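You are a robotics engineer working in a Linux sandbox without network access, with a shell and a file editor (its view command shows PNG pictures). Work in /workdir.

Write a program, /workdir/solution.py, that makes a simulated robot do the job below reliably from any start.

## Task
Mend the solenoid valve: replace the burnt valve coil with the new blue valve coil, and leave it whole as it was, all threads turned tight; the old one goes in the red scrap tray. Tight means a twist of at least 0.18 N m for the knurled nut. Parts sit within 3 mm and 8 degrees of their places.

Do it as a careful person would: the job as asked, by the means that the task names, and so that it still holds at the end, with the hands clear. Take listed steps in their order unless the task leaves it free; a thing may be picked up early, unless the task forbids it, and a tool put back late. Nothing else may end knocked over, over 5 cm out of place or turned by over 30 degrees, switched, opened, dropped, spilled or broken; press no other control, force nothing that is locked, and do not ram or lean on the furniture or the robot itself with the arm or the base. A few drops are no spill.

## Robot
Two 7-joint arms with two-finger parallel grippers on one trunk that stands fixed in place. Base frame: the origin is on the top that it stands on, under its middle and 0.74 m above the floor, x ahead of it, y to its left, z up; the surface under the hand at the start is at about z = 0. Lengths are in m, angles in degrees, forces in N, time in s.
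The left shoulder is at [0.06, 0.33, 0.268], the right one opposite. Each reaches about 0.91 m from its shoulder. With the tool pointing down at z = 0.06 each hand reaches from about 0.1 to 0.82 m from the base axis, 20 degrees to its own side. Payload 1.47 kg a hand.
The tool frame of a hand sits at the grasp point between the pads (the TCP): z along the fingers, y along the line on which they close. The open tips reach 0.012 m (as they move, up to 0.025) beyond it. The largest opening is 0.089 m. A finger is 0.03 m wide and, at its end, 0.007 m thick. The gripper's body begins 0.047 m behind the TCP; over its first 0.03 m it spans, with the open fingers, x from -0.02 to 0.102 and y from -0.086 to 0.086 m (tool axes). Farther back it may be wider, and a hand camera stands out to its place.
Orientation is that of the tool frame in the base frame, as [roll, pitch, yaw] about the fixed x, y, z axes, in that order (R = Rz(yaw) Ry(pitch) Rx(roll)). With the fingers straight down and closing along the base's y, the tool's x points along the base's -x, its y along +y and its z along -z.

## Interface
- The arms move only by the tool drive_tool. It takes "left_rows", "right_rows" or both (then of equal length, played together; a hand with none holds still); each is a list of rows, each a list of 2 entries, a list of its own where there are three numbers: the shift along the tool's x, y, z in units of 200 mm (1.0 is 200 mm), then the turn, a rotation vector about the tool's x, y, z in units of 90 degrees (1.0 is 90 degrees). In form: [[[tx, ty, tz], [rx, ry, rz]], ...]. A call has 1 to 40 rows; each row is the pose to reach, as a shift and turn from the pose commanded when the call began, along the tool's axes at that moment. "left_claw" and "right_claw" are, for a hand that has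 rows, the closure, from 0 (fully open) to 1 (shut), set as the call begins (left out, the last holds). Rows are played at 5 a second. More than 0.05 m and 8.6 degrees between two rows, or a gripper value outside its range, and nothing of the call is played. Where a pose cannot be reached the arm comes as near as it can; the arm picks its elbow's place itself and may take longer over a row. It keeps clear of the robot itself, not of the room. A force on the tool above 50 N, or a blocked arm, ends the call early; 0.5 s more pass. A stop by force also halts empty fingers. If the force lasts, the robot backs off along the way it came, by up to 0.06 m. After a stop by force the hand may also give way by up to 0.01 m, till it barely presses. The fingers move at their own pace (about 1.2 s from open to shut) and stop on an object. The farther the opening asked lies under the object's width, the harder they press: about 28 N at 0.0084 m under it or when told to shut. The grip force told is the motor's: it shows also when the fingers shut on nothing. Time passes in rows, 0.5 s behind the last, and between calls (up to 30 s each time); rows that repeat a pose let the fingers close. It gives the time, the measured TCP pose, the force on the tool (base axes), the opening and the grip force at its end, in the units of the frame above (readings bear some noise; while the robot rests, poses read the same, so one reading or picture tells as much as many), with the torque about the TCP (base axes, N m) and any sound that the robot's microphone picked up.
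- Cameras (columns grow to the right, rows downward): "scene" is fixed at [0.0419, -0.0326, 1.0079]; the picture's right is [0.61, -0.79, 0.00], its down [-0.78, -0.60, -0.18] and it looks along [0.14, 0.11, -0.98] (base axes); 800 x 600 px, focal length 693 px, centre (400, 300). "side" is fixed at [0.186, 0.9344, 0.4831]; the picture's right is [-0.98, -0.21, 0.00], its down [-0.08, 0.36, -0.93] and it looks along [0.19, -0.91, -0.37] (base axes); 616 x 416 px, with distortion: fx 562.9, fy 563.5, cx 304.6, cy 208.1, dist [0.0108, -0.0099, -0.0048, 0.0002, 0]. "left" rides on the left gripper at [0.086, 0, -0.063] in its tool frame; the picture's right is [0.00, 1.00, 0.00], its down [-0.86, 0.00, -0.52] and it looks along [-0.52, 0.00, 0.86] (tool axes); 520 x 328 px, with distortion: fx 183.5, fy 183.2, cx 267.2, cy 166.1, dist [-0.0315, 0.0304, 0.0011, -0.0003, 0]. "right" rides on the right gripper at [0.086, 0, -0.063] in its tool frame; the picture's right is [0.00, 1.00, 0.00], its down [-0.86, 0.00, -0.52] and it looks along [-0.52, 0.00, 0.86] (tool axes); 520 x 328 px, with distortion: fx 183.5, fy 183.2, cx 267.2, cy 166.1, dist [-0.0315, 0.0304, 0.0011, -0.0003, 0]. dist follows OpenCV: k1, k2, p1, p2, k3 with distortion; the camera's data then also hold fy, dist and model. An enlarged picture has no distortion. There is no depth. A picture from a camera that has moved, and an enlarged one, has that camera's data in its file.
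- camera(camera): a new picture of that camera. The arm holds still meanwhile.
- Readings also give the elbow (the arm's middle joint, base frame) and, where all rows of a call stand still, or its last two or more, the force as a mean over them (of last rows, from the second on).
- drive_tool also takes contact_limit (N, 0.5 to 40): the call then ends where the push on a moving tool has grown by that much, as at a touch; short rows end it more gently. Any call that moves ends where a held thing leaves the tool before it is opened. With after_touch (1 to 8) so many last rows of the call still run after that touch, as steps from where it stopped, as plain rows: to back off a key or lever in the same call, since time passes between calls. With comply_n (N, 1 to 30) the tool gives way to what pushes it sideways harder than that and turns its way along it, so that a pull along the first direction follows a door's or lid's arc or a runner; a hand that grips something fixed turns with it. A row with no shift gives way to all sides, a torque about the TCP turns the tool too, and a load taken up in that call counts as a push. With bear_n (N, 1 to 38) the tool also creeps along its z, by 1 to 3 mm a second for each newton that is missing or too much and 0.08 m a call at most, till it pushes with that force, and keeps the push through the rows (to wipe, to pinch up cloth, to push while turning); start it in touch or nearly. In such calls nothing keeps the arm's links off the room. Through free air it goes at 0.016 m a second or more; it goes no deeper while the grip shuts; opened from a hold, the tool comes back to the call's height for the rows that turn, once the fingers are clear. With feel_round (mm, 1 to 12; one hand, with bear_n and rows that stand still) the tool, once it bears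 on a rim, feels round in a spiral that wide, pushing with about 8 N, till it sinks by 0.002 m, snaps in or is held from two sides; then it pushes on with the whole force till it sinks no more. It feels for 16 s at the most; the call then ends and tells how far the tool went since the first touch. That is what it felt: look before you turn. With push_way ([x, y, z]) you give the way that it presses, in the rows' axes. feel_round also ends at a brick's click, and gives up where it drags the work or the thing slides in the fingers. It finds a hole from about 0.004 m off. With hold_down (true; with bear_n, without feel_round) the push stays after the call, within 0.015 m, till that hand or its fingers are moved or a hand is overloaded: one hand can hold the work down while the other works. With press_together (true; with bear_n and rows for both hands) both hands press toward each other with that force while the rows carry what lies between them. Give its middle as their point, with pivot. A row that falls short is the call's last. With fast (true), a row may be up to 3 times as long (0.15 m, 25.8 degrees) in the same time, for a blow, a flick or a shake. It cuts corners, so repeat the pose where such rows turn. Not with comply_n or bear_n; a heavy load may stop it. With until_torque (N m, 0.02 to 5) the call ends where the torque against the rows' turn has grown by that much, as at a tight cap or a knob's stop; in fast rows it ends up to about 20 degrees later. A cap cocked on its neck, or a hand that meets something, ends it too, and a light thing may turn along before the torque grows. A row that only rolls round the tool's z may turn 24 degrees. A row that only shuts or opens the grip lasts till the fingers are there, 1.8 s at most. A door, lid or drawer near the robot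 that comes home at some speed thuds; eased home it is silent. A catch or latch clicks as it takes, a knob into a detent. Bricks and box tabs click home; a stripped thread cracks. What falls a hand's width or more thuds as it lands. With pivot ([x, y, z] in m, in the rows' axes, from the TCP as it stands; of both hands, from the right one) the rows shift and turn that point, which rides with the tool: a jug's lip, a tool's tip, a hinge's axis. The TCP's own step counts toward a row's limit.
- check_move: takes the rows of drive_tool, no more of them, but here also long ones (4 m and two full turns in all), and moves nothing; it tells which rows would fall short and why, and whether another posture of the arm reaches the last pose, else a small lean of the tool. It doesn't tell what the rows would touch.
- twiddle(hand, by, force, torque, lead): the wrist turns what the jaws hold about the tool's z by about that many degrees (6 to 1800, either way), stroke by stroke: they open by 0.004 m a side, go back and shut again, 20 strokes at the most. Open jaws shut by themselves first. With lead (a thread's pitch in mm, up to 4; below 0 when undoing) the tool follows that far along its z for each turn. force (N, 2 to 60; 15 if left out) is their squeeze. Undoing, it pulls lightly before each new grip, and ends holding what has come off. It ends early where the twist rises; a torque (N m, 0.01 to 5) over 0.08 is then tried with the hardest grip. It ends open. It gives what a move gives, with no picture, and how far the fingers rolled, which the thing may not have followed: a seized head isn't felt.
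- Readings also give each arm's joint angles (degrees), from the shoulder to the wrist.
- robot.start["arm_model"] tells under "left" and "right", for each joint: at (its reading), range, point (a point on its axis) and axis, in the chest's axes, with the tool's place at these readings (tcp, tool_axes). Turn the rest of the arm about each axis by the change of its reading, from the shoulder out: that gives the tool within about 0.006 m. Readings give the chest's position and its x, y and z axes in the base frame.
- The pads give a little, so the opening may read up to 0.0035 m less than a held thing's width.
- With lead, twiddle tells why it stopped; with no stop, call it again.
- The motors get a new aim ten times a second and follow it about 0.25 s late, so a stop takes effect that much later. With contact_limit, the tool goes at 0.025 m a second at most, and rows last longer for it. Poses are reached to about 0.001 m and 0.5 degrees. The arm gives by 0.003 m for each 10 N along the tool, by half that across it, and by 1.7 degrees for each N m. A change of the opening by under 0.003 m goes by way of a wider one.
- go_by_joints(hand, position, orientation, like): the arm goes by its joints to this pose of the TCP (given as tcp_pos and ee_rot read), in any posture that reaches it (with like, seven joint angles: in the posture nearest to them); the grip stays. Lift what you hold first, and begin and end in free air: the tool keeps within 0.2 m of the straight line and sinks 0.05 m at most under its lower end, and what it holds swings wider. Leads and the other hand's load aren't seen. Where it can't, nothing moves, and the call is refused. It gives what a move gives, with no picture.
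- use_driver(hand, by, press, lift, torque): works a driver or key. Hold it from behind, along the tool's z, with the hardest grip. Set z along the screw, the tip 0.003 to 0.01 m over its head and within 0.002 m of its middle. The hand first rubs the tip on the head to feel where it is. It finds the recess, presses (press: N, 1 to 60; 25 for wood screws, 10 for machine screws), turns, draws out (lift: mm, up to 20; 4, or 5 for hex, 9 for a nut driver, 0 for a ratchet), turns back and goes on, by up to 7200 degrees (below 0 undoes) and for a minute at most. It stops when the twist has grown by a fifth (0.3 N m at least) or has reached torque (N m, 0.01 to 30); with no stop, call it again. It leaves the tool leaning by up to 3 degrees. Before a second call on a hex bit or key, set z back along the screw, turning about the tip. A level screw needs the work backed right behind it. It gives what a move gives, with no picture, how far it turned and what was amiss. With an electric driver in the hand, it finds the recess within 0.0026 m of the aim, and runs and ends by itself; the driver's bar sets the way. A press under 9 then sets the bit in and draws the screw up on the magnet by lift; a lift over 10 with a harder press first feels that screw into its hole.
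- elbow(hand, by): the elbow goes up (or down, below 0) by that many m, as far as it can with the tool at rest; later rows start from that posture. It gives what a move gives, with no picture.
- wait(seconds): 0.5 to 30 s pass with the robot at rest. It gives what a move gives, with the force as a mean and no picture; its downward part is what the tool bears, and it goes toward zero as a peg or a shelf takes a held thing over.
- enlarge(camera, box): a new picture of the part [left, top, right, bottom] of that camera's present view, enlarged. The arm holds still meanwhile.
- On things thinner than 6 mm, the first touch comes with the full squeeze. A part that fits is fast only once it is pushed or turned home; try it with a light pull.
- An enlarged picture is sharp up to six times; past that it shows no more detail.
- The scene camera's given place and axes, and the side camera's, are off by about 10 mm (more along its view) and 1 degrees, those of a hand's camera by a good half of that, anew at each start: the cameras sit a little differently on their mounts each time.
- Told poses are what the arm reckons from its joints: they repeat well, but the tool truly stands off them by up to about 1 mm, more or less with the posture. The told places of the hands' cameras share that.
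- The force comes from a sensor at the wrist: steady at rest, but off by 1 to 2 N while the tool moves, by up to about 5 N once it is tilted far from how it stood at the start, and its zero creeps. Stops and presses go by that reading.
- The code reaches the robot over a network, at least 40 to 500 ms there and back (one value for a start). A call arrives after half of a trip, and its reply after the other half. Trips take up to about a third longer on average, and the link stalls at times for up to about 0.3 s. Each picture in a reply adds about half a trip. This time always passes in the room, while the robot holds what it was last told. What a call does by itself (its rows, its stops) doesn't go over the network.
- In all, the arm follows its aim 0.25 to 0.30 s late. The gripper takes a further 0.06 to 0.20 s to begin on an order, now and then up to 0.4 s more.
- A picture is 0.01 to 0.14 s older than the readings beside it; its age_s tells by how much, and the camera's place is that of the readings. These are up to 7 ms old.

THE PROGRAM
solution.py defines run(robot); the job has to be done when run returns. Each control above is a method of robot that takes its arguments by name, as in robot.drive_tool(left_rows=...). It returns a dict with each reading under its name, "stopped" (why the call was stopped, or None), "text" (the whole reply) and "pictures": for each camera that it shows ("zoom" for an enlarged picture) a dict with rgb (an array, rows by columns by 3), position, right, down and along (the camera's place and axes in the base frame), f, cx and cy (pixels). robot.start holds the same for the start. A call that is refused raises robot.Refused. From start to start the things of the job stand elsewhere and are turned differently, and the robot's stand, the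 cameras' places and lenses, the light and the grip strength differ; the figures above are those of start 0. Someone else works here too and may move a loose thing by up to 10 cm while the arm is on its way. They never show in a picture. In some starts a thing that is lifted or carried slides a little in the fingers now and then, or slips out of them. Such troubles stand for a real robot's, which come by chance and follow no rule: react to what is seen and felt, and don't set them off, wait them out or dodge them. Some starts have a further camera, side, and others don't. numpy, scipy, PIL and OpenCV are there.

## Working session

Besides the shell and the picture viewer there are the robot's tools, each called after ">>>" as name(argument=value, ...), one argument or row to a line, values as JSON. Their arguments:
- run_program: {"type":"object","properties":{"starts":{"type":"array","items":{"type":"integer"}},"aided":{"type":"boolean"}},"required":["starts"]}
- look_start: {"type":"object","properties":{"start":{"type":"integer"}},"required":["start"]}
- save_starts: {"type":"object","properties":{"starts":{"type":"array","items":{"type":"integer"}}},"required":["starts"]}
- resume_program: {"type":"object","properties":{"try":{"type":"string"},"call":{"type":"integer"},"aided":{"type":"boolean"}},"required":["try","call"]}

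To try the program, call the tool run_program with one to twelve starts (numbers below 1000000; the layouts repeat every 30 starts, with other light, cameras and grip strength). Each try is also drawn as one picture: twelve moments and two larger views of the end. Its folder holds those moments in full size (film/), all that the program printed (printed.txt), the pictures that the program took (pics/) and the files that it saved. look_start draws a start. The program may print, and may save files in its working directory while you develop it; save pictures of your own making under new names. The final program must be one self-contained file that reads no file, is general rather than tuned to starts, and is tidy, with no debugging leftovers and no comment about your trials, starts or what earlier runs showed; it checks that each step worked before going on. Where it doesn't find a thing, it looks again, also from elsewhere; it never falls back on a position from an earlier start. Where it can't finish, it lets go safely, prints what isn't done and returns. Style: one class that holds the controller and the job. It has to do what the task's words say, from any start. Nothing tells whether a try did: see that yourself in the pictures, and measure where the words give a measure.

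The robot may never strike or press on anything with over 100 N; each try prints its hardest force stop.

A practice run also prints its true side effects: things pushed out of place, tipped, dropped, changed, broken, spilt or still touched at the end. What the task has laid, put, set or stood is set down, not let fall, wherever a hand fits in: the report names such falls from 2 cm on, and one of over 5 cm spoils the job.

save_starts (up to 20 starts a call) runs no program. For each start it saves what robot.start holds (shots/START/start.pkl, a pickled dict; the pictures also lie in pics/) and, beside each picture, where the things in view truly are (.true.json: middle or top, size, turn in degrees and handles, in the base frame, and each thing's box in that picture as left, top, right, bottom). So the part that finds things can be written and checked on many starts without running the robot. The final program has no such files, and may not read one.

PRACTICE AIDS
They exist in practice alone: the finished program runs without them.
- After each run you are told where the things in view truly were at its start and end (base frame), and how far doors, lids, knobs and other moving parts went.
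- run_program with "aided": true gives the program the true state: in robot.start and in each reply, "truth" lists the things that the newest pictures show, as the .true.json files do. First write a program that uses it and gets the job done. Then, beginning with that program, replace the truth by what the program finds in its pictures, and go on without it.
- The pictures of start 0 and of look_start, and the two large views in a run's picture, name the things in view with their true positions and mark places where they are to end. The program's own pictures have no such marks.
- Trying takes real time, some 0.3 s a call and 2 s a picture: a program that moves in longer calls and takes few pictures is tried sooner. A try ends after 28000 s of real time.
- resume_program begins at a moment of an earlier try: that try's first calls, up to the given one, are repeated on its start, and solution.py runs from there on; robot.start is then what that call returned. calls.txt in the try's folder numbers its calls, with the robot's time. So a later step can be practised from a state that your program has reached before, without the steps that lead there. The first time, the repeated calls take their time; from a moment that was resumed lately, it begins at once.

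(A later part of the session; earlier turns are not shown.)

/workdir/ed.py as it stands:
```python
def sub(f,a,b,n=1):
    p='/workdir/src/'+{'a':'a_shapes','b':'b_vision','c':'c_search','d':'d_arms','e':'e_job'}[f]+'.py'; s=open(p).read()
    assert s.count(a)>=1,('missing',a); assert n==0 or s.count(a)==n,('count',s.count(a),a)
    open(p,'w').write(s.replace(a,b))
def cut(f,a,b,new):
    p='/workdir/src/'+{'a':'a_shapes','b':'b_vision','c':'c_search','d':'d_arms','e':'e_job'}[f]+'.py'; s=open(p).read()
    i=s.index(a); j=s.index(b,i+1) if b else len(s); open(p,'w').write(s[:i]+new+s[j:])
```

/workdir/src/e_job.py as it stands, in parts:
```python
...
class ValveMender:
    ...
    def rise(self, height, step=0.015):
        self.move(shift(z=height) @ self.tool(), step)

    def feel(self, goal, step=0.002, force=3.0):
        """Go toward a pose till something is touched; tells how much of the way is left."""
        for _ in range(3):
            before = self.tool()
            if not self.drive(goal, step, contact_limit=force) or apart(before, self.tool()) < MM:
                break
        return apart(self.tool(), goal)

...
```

View /workdir/pics/m.png

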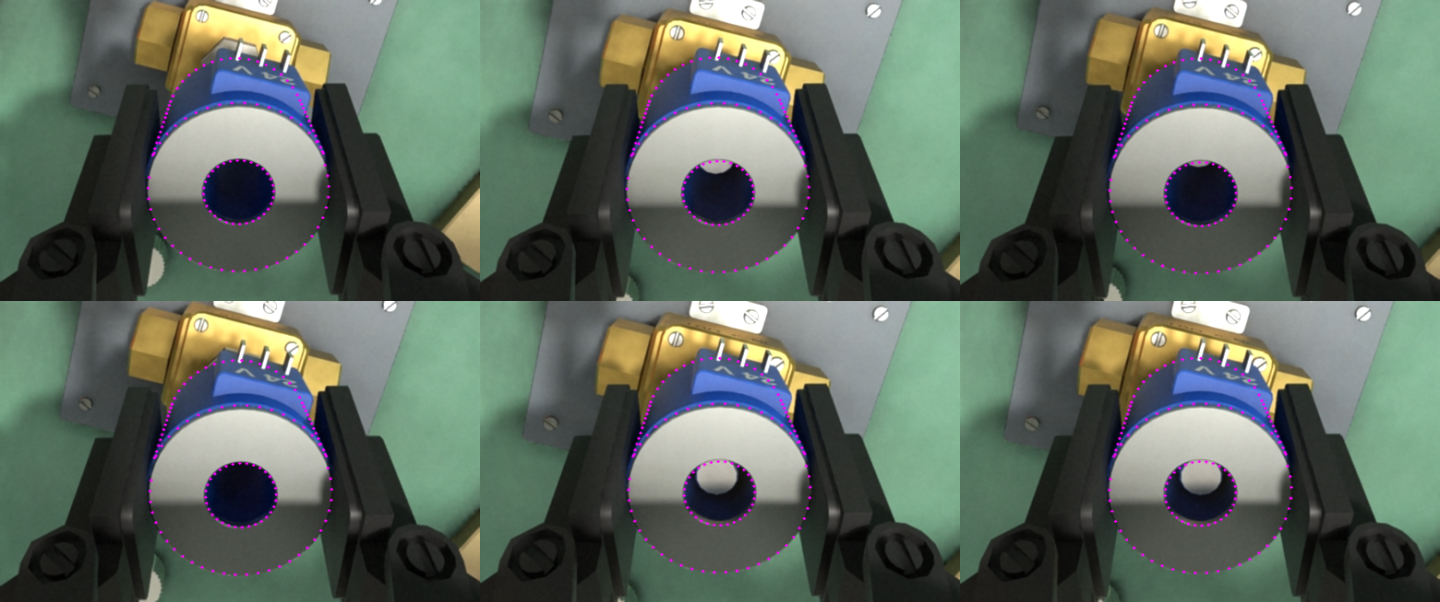

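```bash
cd /workdir && ls && ls src && cat mk.sh && cat src/e_job.py
```

```text
base.py
col.py
connres.pkl
connset.pkl
d2.py
dev_tail.py
dims.py
dv.py
e1.py
e2.py
e3.py
e4.py
e5.py
e6.py
e7.py
ed.py
fin.py
fp.py
heldset.pkl
kin.py
lay.py
lg.sh
mk.sh
mkres.py
mkset.py
mos.py
mv.py
oldheld.pkl
p84.pkl
pics
res.py
runs
set
shots
solution.py
solution_ok1.py
solution_ok2.py
solution_ok3.py
src
src_bak1
src_bak2
src_bak3
src_bak4
start0
sv.py
t1.py
t10.py
t11.py
t12.py
t13.py
t14.py
t15.py
t16.py
t17.py
t18.py
t19.py
t2.py
t20.py
t21.py
t22.py
t23.py
t24.py
t25.py
t26.py
t27.py
t28.py
t29.py
t3.py
t30.py
t31.py
t32.py
t33.py
t34.py
t35.py
t36.py
t4.py
t5.py
t6.py
t7.py
t8.py
t9.py
tab.py
trayset.pkl
vl.py
vw.py
a_shapes.py
b_vision.py
c_search.py
d_arms.py
e_job.py
#!/bin/sh
# mk.sh dev [extra.py] | final
cd /workdir; cat src/[a-x]_*.py > solution.py
[ "$1" = dev ] && cat dev_tail.py $2 >> solution.py
python3 -m pyflakes solution.py 2>/dev/null | head; python3 -c "import ast;ast.parse(open('solution.py').read())"; wc -l solution.py


# ---------------------------------------------------------------- the job

STEM_TOP = 0.098
TRAY_FLOOR = 0.004
TIGHT = 0.22            # N m that the nut has to withstand
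FIRMEST = 0.33          # N m with which it is nipped up
PITCHES = (-28, 55)     # how far the hand may lean in a grip
SPARE = 0.012           # how much wider than a part the fingers open

# Each part's width and half height, how far beyond the TCP its middle is held, the height of its middle
# when it is set on the stem and when it is home, how far it may glide down the stem by itself, and the
# share of its edges that makes a find sure.
COIL = dict(width=0.04, half=0.019, depth=0.013, rest=0.069, seat=0.069, glide=0.01)
PARTS = {
    "nut": SimpleNamespace(width=0.028, half=0.0075, depth=0.0205, rest=0.102, seat=0.0955, glide=0.0022, sure=0.8),
    "old coil": SimpleNamespace(**COIL, sure=0.6),
    "new coil": SimpleNamespace(**COIL, sure=0.65),
}


def cheapest(options):
    """The things of (cost, thing) pairs, cheapest first and without those that can't be had."""
    return [thing for cost, thing in sorted(options, key=lambda option: option[0]) if np.isfinite(cost)]


def span(name, in_hand):
    """The opening that just clears a part, with its connector, at a pose in the tool frame."""
    corners = np.vstack([solid.foot for solid in MODELS[name].solids])
    return 2 * np.abs(corners @ in_hand[1, :3]).max()


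def by_its_ends(in_hand):
    return abs(in_hand[1, 2]) > 0.7


def gripped_width(name, in_hand):
    return 2 * PARTS[name].half if by_its_ends(in_hand) else PARTS[name].width


def pitch_of(in_hand):
    """How far the tool is pitched when the part that it holds stands upright."""
    return 0.0 if by_its_ends(in_hand) else np.degrees(np.arctan2(in_hand[0, 2], -in_hand[2, 2]))


class ValveMender:
    """The controller of both arms, and the job. A step that goes wrong raises RuntimeError."""

    def __init__(self, robot):
        self.robot = robot
        self.readings = dict(robot.start)
        self.arms = {hand: make_arm(robot.start, hand) for hand in SIDES}
        self.hand = "left"
        self.gains = {}
        self.lenses = {}
        self.mounts = {hand: np.eye(4) for hand in SIDES}
        self.calibrated = set()
        self.bounds = None
        self.beside = {}
        self.balks = dict.fromkeys(SIDES, 0)
        self.things = {}
        self.uneven = []
        self.blocked = []
        self.fitted = {name: shift(z=PARTS[name].seat) for name in ("old coil", "nut")}
        self.tray_home = None
        self.fallen = False
        self.valve_slid = False
        self.tight = False
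        self.held = None
        self.in_hand = None

    # ------------------------------------------------------------ readings

    def call(self, control, **arguments):
        try:
            reply = getattr(self.robot, control)(**arguments)
        except self.robot.Refused as refusal:
            raise RuntimeError(f"{control} was refused: {refusal}") from None
        self.readings.update(reply)
        return reply

    def tool(self, hand=None):
        hand = hand or self.hand
        pose = shift(*self.readings[f"{hand}_tcp_pos"])
        pose[:3, :3] = Rotation.from_euler("xyz", self.readings[f"{hand}_ee_rot"], degrees=True).as_matrix()
        return pose

    def gap(self, hand=None):
        return self.readings[f"{hand or self.hand}_finger_gap"]

    def angles(self, hand=None):
        return np.array(self.readings[f"{hand or self.hand}_joint angles"])

    def over_stem(self, pose):
        return np.linalg.norm(pose[:2, 3] - self.things["valve"][:2, 3]) < 0.008

    def check_grip(self):
        """Notice a held part's loss, and remember where it will have fallen."""
        if self.held and self.gap() < gripped_width(self.held, self.in_hand) - 0.004:
            name, part, self.held = self.held, PARTS[self.held], None
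            pose = self.tool() @ self.in_hand
            self.things[name] = shift(*pose[:2, 3], part.rest if self.over_stem(pose) else part.half)
            if not self.fallen:
                self.fallen, self.tray_home = True, self.things["tray"]
            raise RuntimeError(f"the {name} isn't in the fingers")

    # ------------------------------------------------------------ room to move

    def solids(self, *left_out):
        """The known things, as (solids, pose) pairs."""
        poses = {**self.things, **{name: self.things["valve"] @ place for name, place in self.fitted.items()
                                   if "valve" in self.things}}
        return [(MODELS[name].solids, pose) for name, pose in poses.items() if name not in left_out]

    def distance(self, points, *left_out):
        """How far each point is from the known things."""
        return np.min([clearance(solids, pose, points) for solids, pose in self.solids(*left_out)], axis=0)

    def room(self, balls, *left_out):
        """How far each ball is from the bench, from the known things and from walls at the mat's edges."""
        x, y, z, radius = balls.T
        back, right, left = self.bounds
        return np.min([z, back - x, y - right, left - y, self.distance(balls[:, :3], *left_out)], axis=0) - radius

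    def elbow_room(self, hand, own):
        """How far the balls of an arm's hand and forearm are from the rest of the robot."""
        return min(between(own.hand, own.upper) + 0.02,
                   between(np.vstack([own.hand, own.fingers, own.fore]), self.beside[hand]))

    def strain(self, tool, gap=None, touching=None, hand=None):
        """How awkward a tool pose is: about 0 when easy, infinite when out of reach or in something."""
        hand = hand or self.hand
        arm = self.arms[hand]
        angles = posture(arm, tool)
        if angles is None:
            return np.inf
        own = arm_balls(arm, angles, self.gap(hand) if gap is None else gap)
        room = self.room(np.vstack([own.hand, own.fore, own.fingers]), touching)
        itself = self.elbow_room(hand, own)
        if room.min() < 0 or itself < -0.015:
            return np.inf
        tight = [room[:-len(own.fingers)].min() / 0.03, itself / 0.04, slack(arm, angles).min() / 15]
        return np.maximum(1 - np.array(tight), 0) ** 2 @ [1, 2, 1] + 0.2 * (angles[6] / 180) ** 2

    def parking(self, hand):
        _, right, left = self.bounds
        return hanging((0.35, np.clip(0.45 * SIDES[hand], right + 0.17, left - 0.17), 0.36), 0)

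    def free_places(self):
        """Places on the bare mat, near the valve but well clear of everything."""
        valve = self.things["valve"][:3, 3]
        grid = np.array([(x, valve[1] + y, 0.0)
                         for x in np.arange(0.12, 0.5, 0.02) for y in np.arange(-0.3, 0.31, 0.02)])
        fixed = [MAST[0, :2], *(arm.points[0, :2] for arm in self.arms.values())]
        room = np.min([self.distance(grid), *(np.linalg.norm(grid[:, :2] - at, axis=1) - 0.1 for at in fixed)], axis=0)
        reach = np.linalg.norm(grid[:, :2] - self.arms[self.hand].points[0, :2], axis=1)
        cost = np.linalg.norm(grid - valve, axis=1) + 8 * np.maximum(0.075 - room, 0) + 8 * np.maximum(0.26 - reach, 0)
        cost += sum(np.linalg.norm(grid[:, :2] - place, axis=1) < 0.08 for place in self.uneven)
        return cheapest(zip(np.where(room > 0.035, cost, np.inf), grid))[:6]

    # ------------------------------------------------------------ moving

    def rows(self, goal, step):
        """Rows of at most step that lead straight to a pose."""
        change = inverse(self.tool()) @ goal
        way, twist = change[:3, 3], rotation_vector(change)
        count = int(np.clip(np.ceil(max(np.linalg.norm(way) / step, np.linalg.norm(twist) / 6)), 1, 40))
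        return {f"{self.hand}_rows": [[(way * share / 0.2).tolist(), (twist * share / 90).tolist()]
                                      for share in np.arange(1, count + 1) / count]}

    def drive(self, goal, step, **options):
        """Go straight toward a pose; tells why the move was stopped, if it was."""
        stopped = self.call("drive_tool", **self.rows(goal, step), **options)["stopped"]
        self.check_grip()
        return stopped

    def move(self, goal, step=0.015):
        stopped = self.drive(goal, step)
        if stopped or apart(self.tool(), goal) > 0.004:
            raise RuntimeError(f"a move fell short: {stopped or 'out of reach'}")

    def rise(self, height, step=0.015):
        self.move(shift(z=height) @ self.tool(), step)

    def feel(self, goal, step=0.002, force=3.0):
        """Go toward a pose till something is touched; tells how much of the way is left."""
        for _ in range(3):
            before = self.tool()
            if not self.drive(goal, step, contact_limit=force) or apart(before, self.tool()) < MM:
                break
        return apart(self.tool(), goal)

    def set_gap(self, gap):
        if abs(gap - self.gap()) > 0.002:
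            claw = float(np.clip(1 - gap / 0.089, 0, 1))
            self.call("drive_tool", **self.rows(self.tool(), 1.0), **{f"{self.hand}_claw": claw})

    def passable(self, postures, margin):
        """Whether the arm, and what it holds, stays clear of things on its way through postures."""
        rooms = []
        for start, end in zip([self.angles(), *postures], postures):
            for angles in np.linspace(start, end, 16):
                own = arm_balls(self.arms[self.hand], angles, self.gap())
                load = [[*(own.tool @ self.in_hand)[:3, 3], PARTS[self.held].half + 0.01]] if self.held else []
                rooms.append([*self.room(np.vstack([own.hand, own.fore, own.fingers, *load])),
                              self.elbow_room(self.hand, own)])
        return (np.min(rooms, axis=0) > np.minimum(margin, np.minimum(rooms[0], rooms[-1]) - 0.003)).all()

    def route(self, goal, lowest):
        """The poses and postures along the lowest clear way to a pose; none if there is no such way."""
        heights = [lowest, *(height for height in (0.1, 0.135, 0.17, 0.2, 0.25, 0.36) if height > lowest)]
        for margin, height in itertools.product((0.015, 0.002), heights):
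            stops = [shift(z=height - end[2, 3]) @ end for end in (self.tool(), goal) if end[2, 3] < height - 0.01]
            postures = [posture(self.arms[self.hand], stop) for stop in (*stops, goal)]
            if all(angles is not None for angles in postures) and self.passable(postures, margin):
                return list(zip((*stops, goal), postures))
        return []

    def travel(self, goal):
        """Go by the joints to a pose, on a low way or else on a high one; tells whether there was one."""
        for lowest in (max(self.tool()[2, 3], goal[2, 3]) if self.held else 0.0, 0.25):
            legs = self.route(goal, lowest)
            if not legs:
                break
            if all(self.swing(*leg) for leg in legs):
                return True
        return False

    def swing(self, goal, angles):
        """One move by the joints; tells whether the robot found a way."""
        orientation = Rotation.from_matrix(goal[:3, :3]).as_euler("xyz", degrees=True)
        try:
            stopped = self.call("go_by_joints", hand=self.hand, position=goal[:3, 3].tolist(),
                                orientation=orientation.tolist(), like=angles.tolist())["stopped"]
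        except RuntimeError:
            return False
        self.check_grip()
        if stopped:
            raise RuntimeError(f"a move was stopped: {stopped}")
        return True

    def try_any(self, goals):
        """Go to the first of some poses to which there is a way; gives that pose, or None."""
        return next((goal for goal in goals[:10] if self.travel(goal)), None)

    def travel_to_any(self, goals):
        goal = self.try_any(goals)
        if goal is None:
            self.balk("there is no way to where the hand is needed")
        return goal

    def balk(self, why):
        """Give a step up, and think less of the working hand for it."""
        self.balks[self.hand] += 1
        raise RuntimeError(why)

    def in_reach(self, goal):
        return "short" not in self.call("check_move", **self.rows(goal, 0.01))["text"]

    def choose_hand(self, *points):
        """Work with the hand that gets best at these points, and put the other out of its way."""
        def cost(hand):
            ways = list(itertools.product(range(0, 360, 45), (0, 30)))
            strains = [min(self.strain(hanging(point, yaw, pitch), 0.04, hand=hand) + pitch / 30 for yaw, pitch in ways)
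                       for point in points]
            return np.minimum(strains, 5.0).sum() + self.balks[hand] + 0.3 * (hand != self.hand)

        best = min(SIDES, key=cost)
        self.hand = next(hand for hand in SIDES if hand != best)
        self.park()
        self.hand = best
        if best not in self.calibrated:
            self.calibrate()

    def park(self):
        if apart(self.tool(), self.parking(self.hand)) > 0.02:
            self.travel_to_any([self.parking(self.hand)])

    # ------------------------------------------------------------ looking

    def view_of(self, camera, picture):
        screens = [(fingers(self.gap(camera)), self.tool(camera))] if camera in SIDES else []
        return make_view(picture, self.gains[camera], self.mounts.get(camera), screens)

    def glance(self, camera):
        picture = self.call("camera", camera=camera)["pictures"][camera]
        self.gains.setdefault(camera, mat_gain(picture["rgb"]))
        view = self.view_of(camera, picture)
        if camera in SIDES:
            self.lenses[camera] = view, self.tool(camera)
        return view

    def zoom(self, point, size):
        """An enlarged picture from the working hand, about size high at a point."""
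        wide, tool = self.lenses[self.hand]
        point = apply(tool @ inverse(self.tool()), point)
        frame = np.array(wide.image.shape[1::-1])
        half = frame / 2 * min(size * wide.focus[1] / apply(inverse(eye(wide)), point)[2] / frame[1], 0.98)
< truncated lines 396-722 >
...nd) or span(name, in_hand) > part.width + 0.003:
            return np.inf
        strain = max(self.strain(self.on_stem(height, yaw) @ inverse(in_hand), part.width + 0.016, name)
                     for height in (part.rest, STEM_TOP + part.half + 0.02))
        return strain + (name != "nut" and yaw != 0) * (0.5 + abs(yaw) / 200)

    def fitting_turns(self):
        """The turns with which the held part can go on the stem, best first."""
        return cheapest((self.fitting_cost(self.held, self.in_hand, yaw), yaw) for yaw in range(-180, 180, 15))

    def fetch(self, name):
        """Get a part into the fingers so that it can go on the stem, setting it down for a new grip if need be."""
        def liking(in_hand):
            pitch = pitch_of(in_hand)
            cost = abs(pitch) / 40 + abs(pitch - np.clip(pitch, *PITCHES)) / 15 + 150 * span(name, in_hand)
            if name == "nut":
                return cost
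            return cost + min(self.fitting_cost(name, in_hand, 0), 2.0) + 0.1 * in_hand[0, 1] + abs(in_hand[1, 1]) / 2

        for _ in range(7):
            self.put_aside()
            self.choose_hand(*((*self.things[thing][:2, 3], z) for thing, z in ((name, 0.05), ("valve", 0.12))
                               if thing in self.things))
            self.grip(name, self.find(name), liking)
            self.lift()
            if self.fitting_turns() and self.in_hand[2, 3] < finger_reach(self.gap()):
                return
        self.balk(f"the {name} can't be gripped for fitting")

    def hold_over_stem(self):
        """Bring the held part into line with the stem, just over its tip; gives its turn on the valve."""
        height = STEM_TOP + PARTS[self.held].half
        self.travel_to_any([self.on_stem(height + 0.02, yaw) @ inverse(self.in_hand) for yaw in self.fitting_turns()])
        for _ in range(4):
            if not self.track_held():
                raise RuntimeError(f"the {self.held} isn't seen well in the fingers")
            self.track_valve()
            yaw = heading((inverse(self.things["valve"]) @ self.tool() @ self.in_hand)[:3, 0])
            yaw *= self.held == "nut" or abs(yaw) > 10
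            if np.isinf(self.fitting_cost(self.held, self.in_hand, yaw)):
                raise RuntimeError(f"the {self.held} has turned in the fingers")
            goal = self.on_stem(height + 0.004, yaw) @ inverse(self.in_hand)
            if apart(goal, self.tool()) < MM:
                break
            self.move(goal, 0.005)
        return yaw

    def slide_on(self):
        """Lower the held part over the stem and let go; where it catches, measure anew and try a little aside."""
        name, yaw = self.held, self.hold_over_stem()
        for radius, angle in [(0, 0), (0, 0), *itertools.product((0.7, 1.4), range(0, 360, 90))]:
            aside = shift(*turn(z=angle)[:3, 0] * radius * MM)
            goal = aside @ self.on_stem(PARTS[name].rest - 0.004, yaw) @ inverse(self.in_hand)
            self.move(shift(z=self.tool()[2, 3] - goal[2, 3]) @ goal)
            if -0.0022 < self.feel(goal, 0.0015) - 0.004 < PARTS[name].glide:
                self.release()
                del self.things[name]
                self.fitted[name] = shift(z=PARTS[name].rest) @ turn(z=yaw)
                return
            self.rise(0.003)
            self.track_held()
            self.track_valve()
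        raise RuntimeError(f"the {name} doesn't go down the stem")

    # ------------------------------------------------------------ the nut

    def stroke_strain(self, tool, way):
        """The worst strain in the strokes that turn the nut one way and end at a tool pose."""
        poses = [tool @ turn(z=way * angle) for angle in (-40, 0, 50, 100, 150)]
        postures = [posture(self.arms[self.hand], pose) for pose in poses]
        if any(angles is None for angles in postures) or np.abs(np.diff(postures, axis=0)).max() > 90:
            return np.inf
        return max(self.strain(pose, 0.04, "nut") for pose in poses)

    def track_nut(self):
        """Measure the valve and how high the nut sits on its stem."""
        view = self.track_valve()
        found = [fit_edges([(MODELS["nut"], np.eye(4))], self.on_stem(height), [view], (0, 0, 1, 0, 0, 0), [2, 1],
                           self.solids("nut")) for height in PARTS["nut"].seat + np.arange(0, 0.01, 0.003)]
        pose, share = max(found, key=lambda fit: fit[1])
        if share < 0.4:
            self.things["nut"] = self.things["valve"] @ self.fitted.pop("nut")
            raise RuntimeError("the nut isn't on the stem")
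        self.fitted["nut"] = shift(z=(inverse(self.things["valve"]) @ pose)[2, 3])
        return self.fitted["nut"][2, 3]

    def turn_nut(self, by, **options):
        """Centre the open fingers on the nut and turn it; tells why the turning stopped, if it did."""
        self.retreat()
        tools = [self.on_stem(0.15) @ hanging((0, 0, 0), yaw) for yaw in range(0, 360, 15)]
        self.travel_to_any(cheapest((self.stroke_strain(tool, np.sign(by)), tool) for tool in tools))
        self.set_gap(PARTS["nut"].width + 0.014)
        for _ in range(3):
            middle = self.on_stem(self.track_nut() + PARTS["nut"].depth)[:3, 3]
            goal = hanging(middle, heading(self.tool()[:3, 0]))
            far = apart(goal, self.tool()) > 0.003
            if self.feel(goal, 0.005, 6.0) > 0.002:
                raise RuntimeError("the fingers met something on the way to the nut")
            if not far:
                break
        return self.call("twiddle", hand=self.hand, by=by, lead=float(np.sign(by)), **options)["stopped"] or ""

    # ------------------------------------------------------------ the steps

    def survey(self):
        for self.hand in ("right", "left"):
            self.move(hanging((0.3, self.tool()[1, 3], 0.33), 180, 25), 0.03)
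        views = [self.glance(camera) for camera in self.robot.start["pictures"]]
        back, right, left = mat_bounds(views)
        self.bounds = back, min(right, -0.44), max(left, 0.44)
        for hand, other in itertools.permutations(SIDES):
            idle = arm_balls(self.arms[other], posture(self.arms[other], self.parking(other)), 0.089)
            self.beside[hand] = np.vstack([MAST, idle.upper, idle.fore, idle.hand])
        self.things["leaflet"] = spot_leaflet(views)
        self.recognise("board", views)
        for name in ("valve", "tray"):
            if not self.recognise(name, views):
                self.seek(name)
        near = self.things.get("board", self.things["valve"])[:3, 3]
        for views in itertools.chain([views], self.look_about(near)):
            for place in part_places("new coil", views, self.on_mat, near):
                self.things["new coil"] = shift(*place)
                return
        raise RuntimeError("the new coil isn't to be seen")

    def take_nut_off(self):
        if "nut" in self.fitted:
            self.choose_hand((*self.things["valve"][:2, 3], 0.14))
            if not any("come off" in self.turn_nut(-720) for _ in range(7)):
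                raise RuntimeError("the nut doesn't come off")
            self.in_hand = shift(z=PARTS["nut"].depth) @ turn(x=180)
            self.take("nut")
            self.lift()
        self.put_aside()

    def in_tray(self, pose):
        place = inverse(self.things["tray"]) @ pose
        return np.abs(place[:2, 3]).max() < 0.05 and place[2, 3] < 0.035

    def scrap_old_coil(self):
        name = "old coil"
        self.put_aside()
        start = self.things.get(name, self.things["valve"])
        self.choose_hand((*start[:2, 3], 0.14), (*self.things["tray"][:2, 3], 0.07))
        if name in self.fitted:
            self.set_gap(0.089)
            for _ in self.circle(apply(start, 0.07 * UP), [(0.0, 0.0, -0.07)]):
                self.track_valve()
            pose = self.on_stem(PARTS[name].seat)
        else:
            pose = self.find(name)
        if not self.in_tray(pose):
            self.grip(name, pose, lambda in_hand: 200 * span(name, in_hand) + 0.5 * abs(in_hand[1, 1]))
            self.lift()
            self.hold_over_tray()
            self.set_down(TRAY_FLOOR)
            pose = self.recheck(name, self.things[name])
        if not self.in_tray(pose):
            raise RuntimeError("the old coil isn't in the tray")

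    def hold_over_tray(self):
        """Bring the held part over the tray's middle, at the pitch at which it was gripped."""
        pitch = np.degrees(np.arcsin(self.tool()[2, 0]))
        for _ in range(4):
            self.hold_over([apply(self.things["tray"], TRAY_FLOOR * UP)], pitch)
            if self.track_tray():
                return
        raise RuntimeError("the tray isn't under the hand")

    def fit_new_coil(self):
        if "new coil" not in self.fitted:
            self.fetch("new coil")
            self.slide_on()
        self.align_coil()

    def check_coil(self):
        """Look at the new coil on the valve, from its connector's side; gives how far it is turned."""
        name, seat = "new coil", PARTS["new coil"].seat
        self.set_gap(0.089)
        self.things.pop(name, None)
        side = heading(-(self.things["valve"] @ self.fitted.setdefault(name, shift(z=seat)))[:3, 1])
        for round_by in (0, 120, -120):
            poses = [(yaw, hanging(self.on_stem(0.14)[:3, 3], side + round_by + yaw) @ shift(back))
                     for yaw in range(-75, 76, 15) for back in (0.02, 0.0)]
            if self.try_any(cheapest((self.strain(pose) + abs(yaw) / 80, pose) for yaw, pose in poses)) is None:
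                continue
            self.track_valve()
            pose, screens = self.on_stem(seat), self.solids(name)
            views = [self.zoom(pose[:3, 3], 0.075)]
            pose, share = fit_edges([(BARRELS[name], np.eye(4))], pose, views, SHIFTS, [3, 2, 1], screens)
            pose, support = find_connector(name, pose, views, screens)
            if share > 0.6 and support > 15 and apart(pose, self.on_stem(seat)) < 0.004:
                if lean(pose) > 90:
                    break
                yaw = heading((inverse(self.things["valve"]) @ pose)[:3, 0])
                self.fitted[name] = shift(z=seat) @ turn(z=yaw)
                return yaw
        if "nut" not in self.fitted:
            self.things[name] = self.things["valve"] @ self.fitted.pop(name)
        raise RuntimeError("the new coil isn't seen upright on its seat")

    def align_coil(self):
        """Turn the new coil on the stem till its connector points the way the old one's did."""
        name = "new coil"
        for _ in range(6):
            yaw = self.check_coil()
            if abs(yaw) < 2.5:
                return
            pose = self.things["valve"] @ self.fitted[name]
            change = turn(z=-np.clip(yaw, -70, 70))
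            self.grip(name, pose, lambda in_hand: abs(pitch_of(in_hand)) + 500 * span(name, in_hand)
                      + self.strain(pose @ change @ inverse(in_hand), 0.056, name))
            self.drive(pose @ change @ inverse(pose) @ self.tool(), 0.015)
            self.release()
            self.fitted[name] = inverse(self.things["valve"]) @ self.things.pop(name)
        raise RuntimeError("the new coil doesn't stay in line")

    def tighten_nut(self):
        """Run the nut down, nip it up, and try that it holds."""
        if not any("torque asked" in self.turn_nut(720, torque=TIGHT) for _ in range(5)):
            raise RuntimeError("the nut doesn't get tight")
        self.turn_nut(45, torque=FIRMEST)
        if "torque asked" not in self.turn_nut(90, torque=TIGHT):
            raise RuntimeError("the nut gives when it is tried again")
        if self.track_nut() > PARTS["nut"].seat + 0.0015:
            raise RuntimeError("the nut isn't down on the coil")
        self.tight = True

    def fit_nut(self):
        if "nut" not in self.fitted:
            self.fetch("nut")
            self.slide_on()
        if not self.tight:
            self.tighten_nut()
        self.retreat()
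        if abs(self.check_coil()) > 5:
            self.tight = False
            self.turn_nut(-180)
            self.retreat()
            self.align_coil()
            raise RuntimeError("the coil has turned with the nut")

    def straighten_tray(self):
        """If a part has fallen, see whether it knocked the tray away, and slide that back."""
        if not self.fallen:
            return
        self.choose_hand((*self.things["tray"][:2, 3], 0.07))
        holds = [turn(z=wall) @ hanging((0, 0.063, 0.036), yaw) for wall in range(0, 360, 90) for yaw in (0, 180)]
        for _ in range(3):
            self.look_at_tray()
            tray = self.things["tray"]
            twist = wrap(4 * heading((inverse(self.tray_home) @ tray)[:3, 0])) / 4
            if apart(tray, self.tray_home) < 0.035 and abs(twist) < 22:
                return
            goal = shift(*(self.tray_home - tray)[:3, 3]) @ tray @ turn(z=-twist)
            self.slide("tray", holds, 0.026, goal)
            self.things["old coil"] = goal @ inverse(tray) @ self.things["old coil"]
        raise RuntimeError("the tray doesn't go back to its place")

    def clear_hands(self):
        for self.hand in (self.hand, *SIDES):
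            self.park()

    def retreat(self):
        """Draw the hand up, clear of the work."""
        if not self.held:
            self.set_gap(max(self.gap(), 0.042))
        if self.underside(self.tool()) < 0.115:
            self.rise(0.125 - self.underside(self.tool()), 0.006)

    def attempt(self, step, tries=15):
        """Try a step till it works; tells whether it did."""
        self.balks = dict.fromkeys(SIDES, 0)
        for _ in range(tries):
            try:
                step()
                return True
            except RuntimeError as trouble:
                print(f"{step.__name__}: {trouble}")
            try:
                self.call("wait", seconds=1.0)
                self.check_grip()
                self.retreat()
            except RuntimeError as trouble:
                print(f"{step.__name__}: {trouble}")
        return False

    def mend(self):
        steps = [(self.survey, "finding the things"),
                 (self.take_nut_off, "taking the nut off"),
                 (self.scrap_old_coil, "putting the burnt coil in the tray"),
                 (self.fit_new_coil, "fitting the blue coil"),
                 (self.fit_nut, "tightening the nut"),
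                 (self.straighten_tray, "seeing to the tray's place"),
                 (self.clear_hands, "taking the hands clear")]
        while steps and self.attempt(steps[0][0]):
            steps.pop(0)
        if not steps:
            print("The valve is mended.")
            return
        self.attempt(self.put_aside, 2)
        if self.bounds:
            self.attempt(self.clear_hands, 1)
        print("Not done: " + ", ".join(words for _, words in steps) + ".")


def run(robot):
    ValveMender(robot).mend()
```

```bash
cd /workdir && cp -r src src_bak5 && python3 - <<'E'
from ed import *
sub('e','''        for radius, angle in [(0, 0), (0, 0), *itertools.product((0.7, 1.4), range(0, 360, 90))]:
            aside''','''        force = 3.0
        for radius, angle in [(0, 0), (0, 0), *itertools.product((0.7, 1.4), range(0, 360, 90))]:
            aside''')
sub('e','''self.feel(goal, 0.0015) - 0.004 < PARTS[name].glide:''','''self.feel(goal, 0.0015, force) - 0.004 < PARTS[name].glide:''')
sub('e','''                return
            self.rise(0.003)
''','''                return
            force = PARTS[name].push
            self.rise(0.003)
''')
sub('e','''# when it is set on the stem and when it is home, how far it may glide down the stem by itself, and the
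# share of its edges that makes a find sure.
COIL = dict(width=0.04, half=0.019, depth=0.013, rest=0.069, seat=0.069, glide=0.01)
PARTS = {
    "nut": SimpleNamespace(width=0.028, half=0.0075, depth=0.0205, rest=0.102, seat=0.0955, glide=0.0022, sure=0.8),
''','''# when it is set on the stem and when it is home, how far it may glide down the stem by itself, how hard
# it may be pushed down where it rubs, and the share of its edges that makes a find sure.
NUT = dict(width=0.028, half=0.0075, depth=0.0205, rest=0.102, seat=0.0955, glide=0.0022, push=3.0)
COIL = dict(width=0.04, half=0.019, depth=0.013, rest=0.069, seat=0.069, glide=0.01, push=6.0)
PARTS = {
    "nut": SimpleNamespace(**NUT, sure=0.8),
''')
E
grep -n "\bNUT\b\|\bCOIL\b" src/*.py; ./mk.sh final; awk 'length>120' solution.py; sed -n 255,600p src/e_job.py
```

```text
src/e_job.py:15:NUT = dict(width=0.028, half=0.0075, depth=0.0205, rest=0.102, seat=0.0955, glide=0.0022, push=3.0)
src/e_job.py:16:COIL = dict(width=0.04, half=0.019, depth=0.013, rest=0.069, seat=0.069, glide=0.01, push=6.0)
src/e_job.py:18:    "nut": SimpleNamespace(**NUT, sure=0.8),
src/e_job.py:19:    "old coil": SimpleNamespace(**COIL, sure=0.6),
src/e_job.py:20:    "new coil": SimpleNamespace(**COIL, sure=0.65),
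1702 solution.py
        """Give a step up, and think less of the working hand for it."""
        self.balks[self.hand] += 1
        raise RuntimeError(why)

    def in_reach(self, goal):
        return "short" not in self.call("check_move", **self.rows(goal, 0.01))["text"]

    def choose_hand(self, *points):
        """Work with the hand that gets best at these points, and put the other out of its way."""
        def cost(hand):
            ways = list(itertools.product(range(0, 360, 45), (0, 30)))
            strains = [min(self.strain(hanging(point, yaw, pitch), 0.04, hand=hand) + pitch / 30 for yaw, pitch in ways)
                       for point in points]
            return np.minimum(strains, 5.0).sum() + self.balks[hand] + 0.3 * (hand != self.hand)

        best = min(SIDES, key=cost)
        self.hand = next(hand for hand in SIDES if hand != best)
        self.park()
        self.hand = best
        if best not in self.calibrated:
            self.calibrate()

    def park(self):
        if apart(self.tool(), self.parking(self.hand)) > 0.02:
            self.travel_to_any([self.parking(self.hand)])

    # ------------------------------------------------------------ looking

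    def view_of(self, camera, picture):
        screens = [(fingers(self.gap(camera)), self.tool(camera))] if camera in SIDES else []
        return make_view(picture, self.gains[camera], self.mounts.get(camera), screens)

    def glance(self, camera):
        picture = self.call("camera", camera=camera)["pictures"][camera]
        self.gains.setdefault(camera, mat_gain(picture["rgb"]))
        view = self.view_of(camera, picture)
        if camera in SIDES:
            self.lenses[camera] = view, self.tool(camera)
        return view

    def zoom(self, point, size):
        """An enlarged picture from the working hand, about size high at a point."""
        wide, tool = self.lenses[self.hand]
        point = apply(tool @ inverse(self.tool()), point)
        frame = np.array(wide.image.shape[1::-1])
        half = frame / 2 * min(size * wide.focus[1] / apply(inverse(eye(wide)), point)[2] / frame[1], 0.98)
        middle = np.clip(project(wide, point), half, frame - half)
        box = [*(middle - half).tolist(), *(middle + half).tolist()]
        return self.view_of(self.hand, self.call("enlarge", camera=self.hand, box=box)["pictures"]["zoom"])

    def on_mat(self, view, points):
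        """Which points are within the mat's bounds and not behind the leaflet, with its drawings."""
        back, right, left = self.bounds
        hidden = crosses(MODELS["leaflet"].solids, self.things["leaflet"], points, eye(view)[:3, 3])
        return (points[:, 0] > -0.05) & (points[:, 0] < back) & (points[:, 1] > right) & (points[:, 1] < left) & ~hidden

    def overlook(self, x, y):
        """Take the hand up to where its camera looks down on a place; tells whether it got there."""
        poses = [hanging((x, y, 0.3), yaw, pitch) for yaw in range(0, 360, 30) for pitch in (0, 20)]
        return self.try_any(cheapest((self.strain(pose), pose) for pose in poses)) is not None

    def look_about(self, near):
        """Pictures in which to seek a thing: from where the hand is, then from elsewhere with all cameras."""
        yield [self.glance(self.hand)]
        for x, y in (near[:2], (0.3, near[1] - 0.15), (0.3, near[1] + 0.15), (0.3, 0.0)):
            if self.overlook(np.clip(x, 0.26, 0.36), y):
                yield [self.glance(camera) for camera in self.gains]

    def recognise(self, name, views):
        """Note the pose of a thing that stands on the mat; tells whether the pictures show it."""
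        found = [spot(name, view, self.on_mat) for view in views]
        poses = np.array([pose for pose, share in found if share > 0.3]).reshape(-1, 4, 4)
        if not len(poses):
            return False
        scores = colour_score(MODELS[name], poses, views)
        if scores.max() > 0:
            self.things[name] = poses[scores.argmax()]
        return scores.max() > 0

    def seek(self, name):
        near = self.things.get(name, self.tool())[:3, 3]
        if not any(self.recognise(name, views) for views in self.look_about(near)):
            raise RuntimeError(f"the {name} isn't to be seen")

    def circle(self, point, offsets, screens=()):
        """Take the hand to one side of a point after another, so far off it along the tool's axes; yields at each."""
        used = []
        for offset in offsets:
            options = []
            for yaw, pitch, (aside, back) in itertools.product(range(0, 360, 20), (0, -20, 25),
                                                               [(0.0, 0.0), (0.0, 0.05), (0.05, 0.05)]):
                pose = hanging(point, yaw, pitch) @ shift(*offset) @ shift(aside, 0, -back)
                crowding = sum(3 * np.exp(-(wrap(yaw - other) / 70) ** 2) for other in used)
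                hidden = any(crosses(solids, at, point[None], apply(pose, LENS))[0] for solids, at in screens)
                options.append((self.strain(pose) + crowding + 4 * hidden + 8 * back + abs(pitch) / 40, pose))
            if self.try_any(cheapest(options)) is None:
                return
            used.append(heading(self.tool()[:3, 0]))
            yield

    def valve_group(self):
        return [(MODELS["valve"], np.eye(4)), *((MODELS[name], place) for name, place in self.fitted.items())]

    def valve_views(self):
        """Pictures of the whole valve and of its stem."""
        return [self.zoom(apply(self.things["valve"], height * UP), size)
                for height, size in ((0.04, 0.17), (0.078, 0.075))]

    def seek_valve(self):
        """Find the valve anew; of the two ways round that look alike, it is taken to stand as before."""
        before = self.things["valve"]
        self.seek("valve")
        if self.things["valve"][:3, 0] @ before[:3, 0] < 0:
            self.things["valve"] = self.things["valve"] @ turn(z=180)

    def calibrate(self):
        """Learn how the hand's camera sits, and just where the valve is, by looking at it from four sides."""
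        self.set_gap(0.089)
        self.overlook(*self.things["valve"][:2, 3])
        self.seek_valve()
        valve, mount, views = self.things["valve"], self.mounts[self.hand], []
        mount[:] = np.eye(4)
        offsets = [(0.05, 0.0, -0.08), (0.0, 0.03, -0.08), (0.0, -0.03, -0.08), (0.0, 0.0, -0.08)]
        for _ in self.circle(apply(valve, 0.07 * UP), offsets):
            views += self.valve_views()
        if not views:
            self.balk("there is no way to the valve")
        valve, _ = fit_edges(self.valve_group(), valve, views[::2], FLAT, [20, 14, 10, 6, 3], mount=mount)
        if "old coil" in self.fitted:
            valve = max((valve, valve @ turn(z=180)), key=lambda pose: connector_support(
                "old coil", pose @ self.fitted["old coil"], views[1::2], [], 2.5 * MM))
        valve, share = fit_edges(self.valve_group(), valve, views, FIRM, [3, 2, 1.5, 1, 1], mount=mount)
        if share < 0.6:
            mount[:] = np.eye(4)
            raise RuntimeError("the pictures of the valve don't agree")
        self.things["valve"] = valve
        self.calibrated.add(self.hand)

    def load(self):
        """What the hand holds, as (solids, pose) pairs."""
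        return [(MODELS[self.held].solids, self.tool() @ self.in_hand)] if self.held else []

    def track_valve(self):
        """Measure the valve from where the hand is; gives the close view of its top."""
        views = self.valve_views()
        body, *parts = self.valve_group()
        screens = self.load() + [(shape.solids, self.things["valve"] @ place) for shape, place in parts]
        valve, _ = fit_edges([body], self.things["valve"], views[:1], FLAT, [8, 5, 3], screens)
        valve, share = fit_edges([body], valve, views, LEVEL, [2, 1.5, 1, 1], screens)
        if share < 0.5:
            self.retreat()
            self.seek_valve()
            raise RuntimeError("the valve has been moved")
        self.things["valve"] = valve
        return views[1]

    def track_tray(self):
        """Measure the tray from where the hand is; tells whether it is where it was thought to be."""
        before, view = self.things["tray"], self.glance(self.hand)
        fits = [fit_edges([(MODELS["tray"], np.eye(4))], guess, [view], FLAT, [20, 14, 8, 4, 3], self.load())
                for guess in (before, spot("tray", view, self.on_mat)[0]) if guess is not None]
        seen, share = max(fits, key=lambda fit: fit[1])
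        if share < 0.45:
            self.seek("tray")
            return False
        self.things["tray"] = seen
        return apart(before, seen) < 0.008

    def look_at_tray(self):
        self.overlook(*self.things["tray"][:2, 3])
        if not self.track_tray():
            self.track_tray()

    def on_stem(self, height, yaw=0.0):
        """The pose of a part on the stem."""
        return upright(self.things["valve"] @ shift(z=STEM_TOP)) @ shift(z=height - STEM_TOP) @ turn(z=yaw)

    def track_held(self):
        """Measure how the part lies in the fingers; tells whether the picture shows it."""
        view = self.zoom((self.tool() @ self.in_hand)[:3, 3], 0.075)
        pose, share = fit_held(self.held, self.tool(), self.in_hand, view)
        if share > 0.72:
            self.in_hand = inverse(self.tool()) @ pose
        return share > 0.72

    def recheck(self, name, pose):
        """A look from close by at a part that should be at a pose; gives the pose corrected."""
        seen, share = fit_edges([(MODELS[name], np.eye(4))], pose, [self.zoom(pose[:3, 3], 0.08)],
                                (1, 1, 0, 0, 0, 0), [5, 3, 2, 1], self.solids(name))
        if share < 0.45:
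            raise RuntimeError(f"the {name} has moved")
        return seen

    def inspect(self, name, point):
        """Look at a place from three sides; gives the pose of the part if it is there."""
        screens = self.solids(name)
        views = [self.zoom(point, 0.11) for _ in self.circle(point, [(0.04, 0.0, -0.09)] * 3, screens)]
        if not views:
            return None
        pose, share = fit_part(name, point, views, screens, self.things["valve"])
        return pose if share > PARTS[name].sure else None

    def likely_places(self, name, near):
        """Where to look for a part: where it was, where its colour shows, and on the valve's plate."""
        if name in self.things:
            yield near
        grey = self.solids(name, "tray", "board") if name == "nut" else []
        for views in self.look_about(near):
            yield from part_places(name, views, self.on_mat, near, grey)[:3]
        for x, y in itertools.product((-0.05, 0.0, 0.05), (-0.035, 0.035)):
            yield apply(self.things["valve"], np.array([x, y, 0.025]))

    def find(self, name):
        """Find a loose part and measure its pose."""
        self.set_gap(0.089)
        last, tried = self.things.get(name, self.things["valve"]), []
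        for place in self.likely_places(name, last[:3, 3]):
            if all(np.linalg.norm(place - other) > 0.015 for other in tried):
                tried.append(place)
                self.things[name] = shift(*place)
                pose = self.inspect(name, place)
                self.things[name] = last if pose is None else pose
                if pose is not None:
                    if self.fallen and apart(pose, self.things["tray"]) < 0.2:
                        self.look_at_tray()
                    return pose
        self.balk(f"the {name} isn't to be seen")

    # ------------------------------------------------------------ handling parts

    def grasps(self, name, pose, liking):
        """Tool poses from which a part can be gripped, best first; liking prices its pose in the hand.

        The fingers close across the part or, where there is no room for that, onto its two ends.
        """
        options = []
        ways = [*(hanging((0, 0, 0), yaw) for yaw in range(0, 360, 15)), turn(x=90), turn(x=-90)]
        for along in (pose @ way for way in ways):
            plumb = np.degrees(np.arctan2(-along[2, 0], -along[2, 2]))
            for pitch in (-plumb, PITCHES[0], -14, 0, 10, 20, 30, 40, PITCHES[1]):
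                if abs(along[2, 1]) > 0.5 or not PITCHES[0] <= pitch <= PITCHES[1]:
                    continue
                centred = along @ turn(y=plumb + pitch) @ shift(z=-PARTS[name].depth)
                tool = self.edge_away(centred, name, pose)
                if tool is not None:
                    in_hand = inverse(tool) @ pose
                    gap = span(name, in_hand) + SPARE
                    strain = max(self.strain(at, gap, name) for at in (tool, shift(z=0.05) @ tool))
                    oddness = abs(along[2, 1]) + abs(pitch) / 100 + 200 * apart(tool, centred)
                    doubt = 20 * by_its_ends(in_hand) + 15 * sum(alike(tool, other) for other in self.blocked)
                    options.append((strain + liking(in_hand) + oddness + doubt, tool))
        return cheapest(options)

    def edge_away(self, tool, name, pose):
        """A grasp of a part, raised and moved aside by the little that lets the fingers close freely; or None."""
        in_hand = inverse(tool) @ pose
        gaps = np.linspace(span(name, in_hand) + SPARE, gripped_width(name, in_hand), 3)
        balls = np.vstack([finger_balls(gap) for gap in gaps])
        tools = [shift(z=lift * MM) @ tool @ shift(aside * MM)
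                 for aside in (0, -4, 4, -8, 8, -11, 11) for lift in range(12)]
        free = self.room(np.vstack([placed(moved, balls) for moved in tools]), name).reshape(len(tools), -1) > 0
        tools = sorted(itertools.compress(tools, free.all(axis=1)),
                       key=lambda moved: apart(moved, tool) + np.linalg.norm((moved - tool)[:2, 3]))
        for moved in tools:
            across, _, beyond = (inverse(moved) @ pose)[:3, 3]
            if abs(across) < 0.012 and beyond - 0.0035 * abs(in_hand[2, 2]) < finger_reach(gaps[-1]) - MM:
                return moved
        return None

    def grip(self, name, pose, liking):
        """Close the fingers on a part, after a last look at it from close by."""
        for grasp in self.grasps(name, pose, liking)[:8]:
            if self.travel(grasp @ shift(z=-0.05)) and self.in_reach(grasp):
                break
        else:
            self.make_room(name, pose)
            self.balk(f"the {name} can't be reached")
        in_hand = inverse(grasp) @ pose
        self.set_gap(span(name, in_hand) + SPARE)
        seen = self.recheck(name, pose)
        if self.feel(seen @ inverse(in_hand), 0.005, 6.0) > 0.002:
            self.blocked.append(grasp)
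            raise RuntimeError(f"the hand met something on the way to the {name}")
        self.in_hand = inverse(self.tool()) @ seen
        self.set_gap(0.0)
        self.take(name)

    def slide(self, name, holds, gap, goal):
        """Grip a thing at one of some tool poses, given in its own frame, and slide it over the mat to a pose."""
        pose, above = self.things[name], shift(z=0.05)
        self.set_gap(gap)
        self.travel_to_any(cheapest((self.strain(pose @ hold) + self.strain(above @ goal @ hold), above @ pose @ hold)
                                    for hold in holds))
        if self.feel(inverse(above) @ self.tool(), 0.005, 6.0) > 0.002:
            self.balk(f"the hand met something on the way to the {name}")
        self.set_gap(0.0)
        self.drive(goal @ inverse(pose) @ self.tool(), 0.004, contact_limit=25.0)
        self.things[name] = goal
        self.set_gap(gap)
        self.rise(0.05)

    def make_room(self, name, pose):
        """Where a part is hemmed in between the valve and the leaflet, slide the valve a little way off, once."""
        valve, leaflet = self.things["valve"], self.things["leaflet"]
        hemmed = apart(valve, pose) < 0.14 and clearance(MODELS["leaflet"].solids, leaflet, pose[:3, 3]) < 0.05
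        goals = [shift(*(leaflet @ turn(z=aside))[:3, 1] * -0.032) @ valve for aside in (0, -30, 30)]
        goals = [goal for goal in goals
                 if self.distance(apply(goal, MODELS["valve"].edges.point), "valve", name, *self.fitted).min() > 0.003]
        if hemmed and goals and not self.valve_slid:
            self.valve_slid = True
            holds = [hanging(0.085 * UP, side + yaw) for side in (-90, 90) for yaw in (-15, 0, 15)]
            self.slide("valve", holds, 0.06, goals[0])
            self.track_valve()

    def take(self, name):
        self.held = name
        self.things.pop(name, None)
        self.fitted.pop(name, None)
        self.check_grip()

    def underside(self, tool):
        """The height of the lowest point of the fingers and of what they hold, at a tool pose."""
        solids = [(solid, tool) for solid in fingers(self.gap())]
        solids += [(solid, tool @ self.in_hand) for solid in MODELS[self.held].solids] if self.held else []
        return min(apply(pose, end)[:, 2].min() for solid, pose in solids for end in (solid.foot, solid.top))

    def lift(self):
        """Lift the held part straight up, off the stem if it is on it, and see that it came along."""
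        clear = 0.025 + (STEM_TOP if self.over_stem(self.tool() @ self.in_hand) else self.underside(self.tool()))
        for _ in range(3):
            if self.underside(self.tool()) > clear - 0.005:
                break
            self.rise(clear - self.underside(self.tool()), 0.005)
            self.track_held()

    def release(self):
        """Let go of the held part where it is, and draw the fingers off it."""
        name, self.held = self.held, None
        self.things[name] = self.tool() @ self.in_hand
        self.set_gap(self.gap() + 0.016)
        self.drive(self.tool() @ shift(z=-0.04), 0.01)

    def hold_over(self, places, pitch):
        """Bring the held part over the first of some places at which it can be set down."""
        options = []
        for (rank, place), yaw in itertools.product(enumerate(places), range(0, 360, 30)):
```

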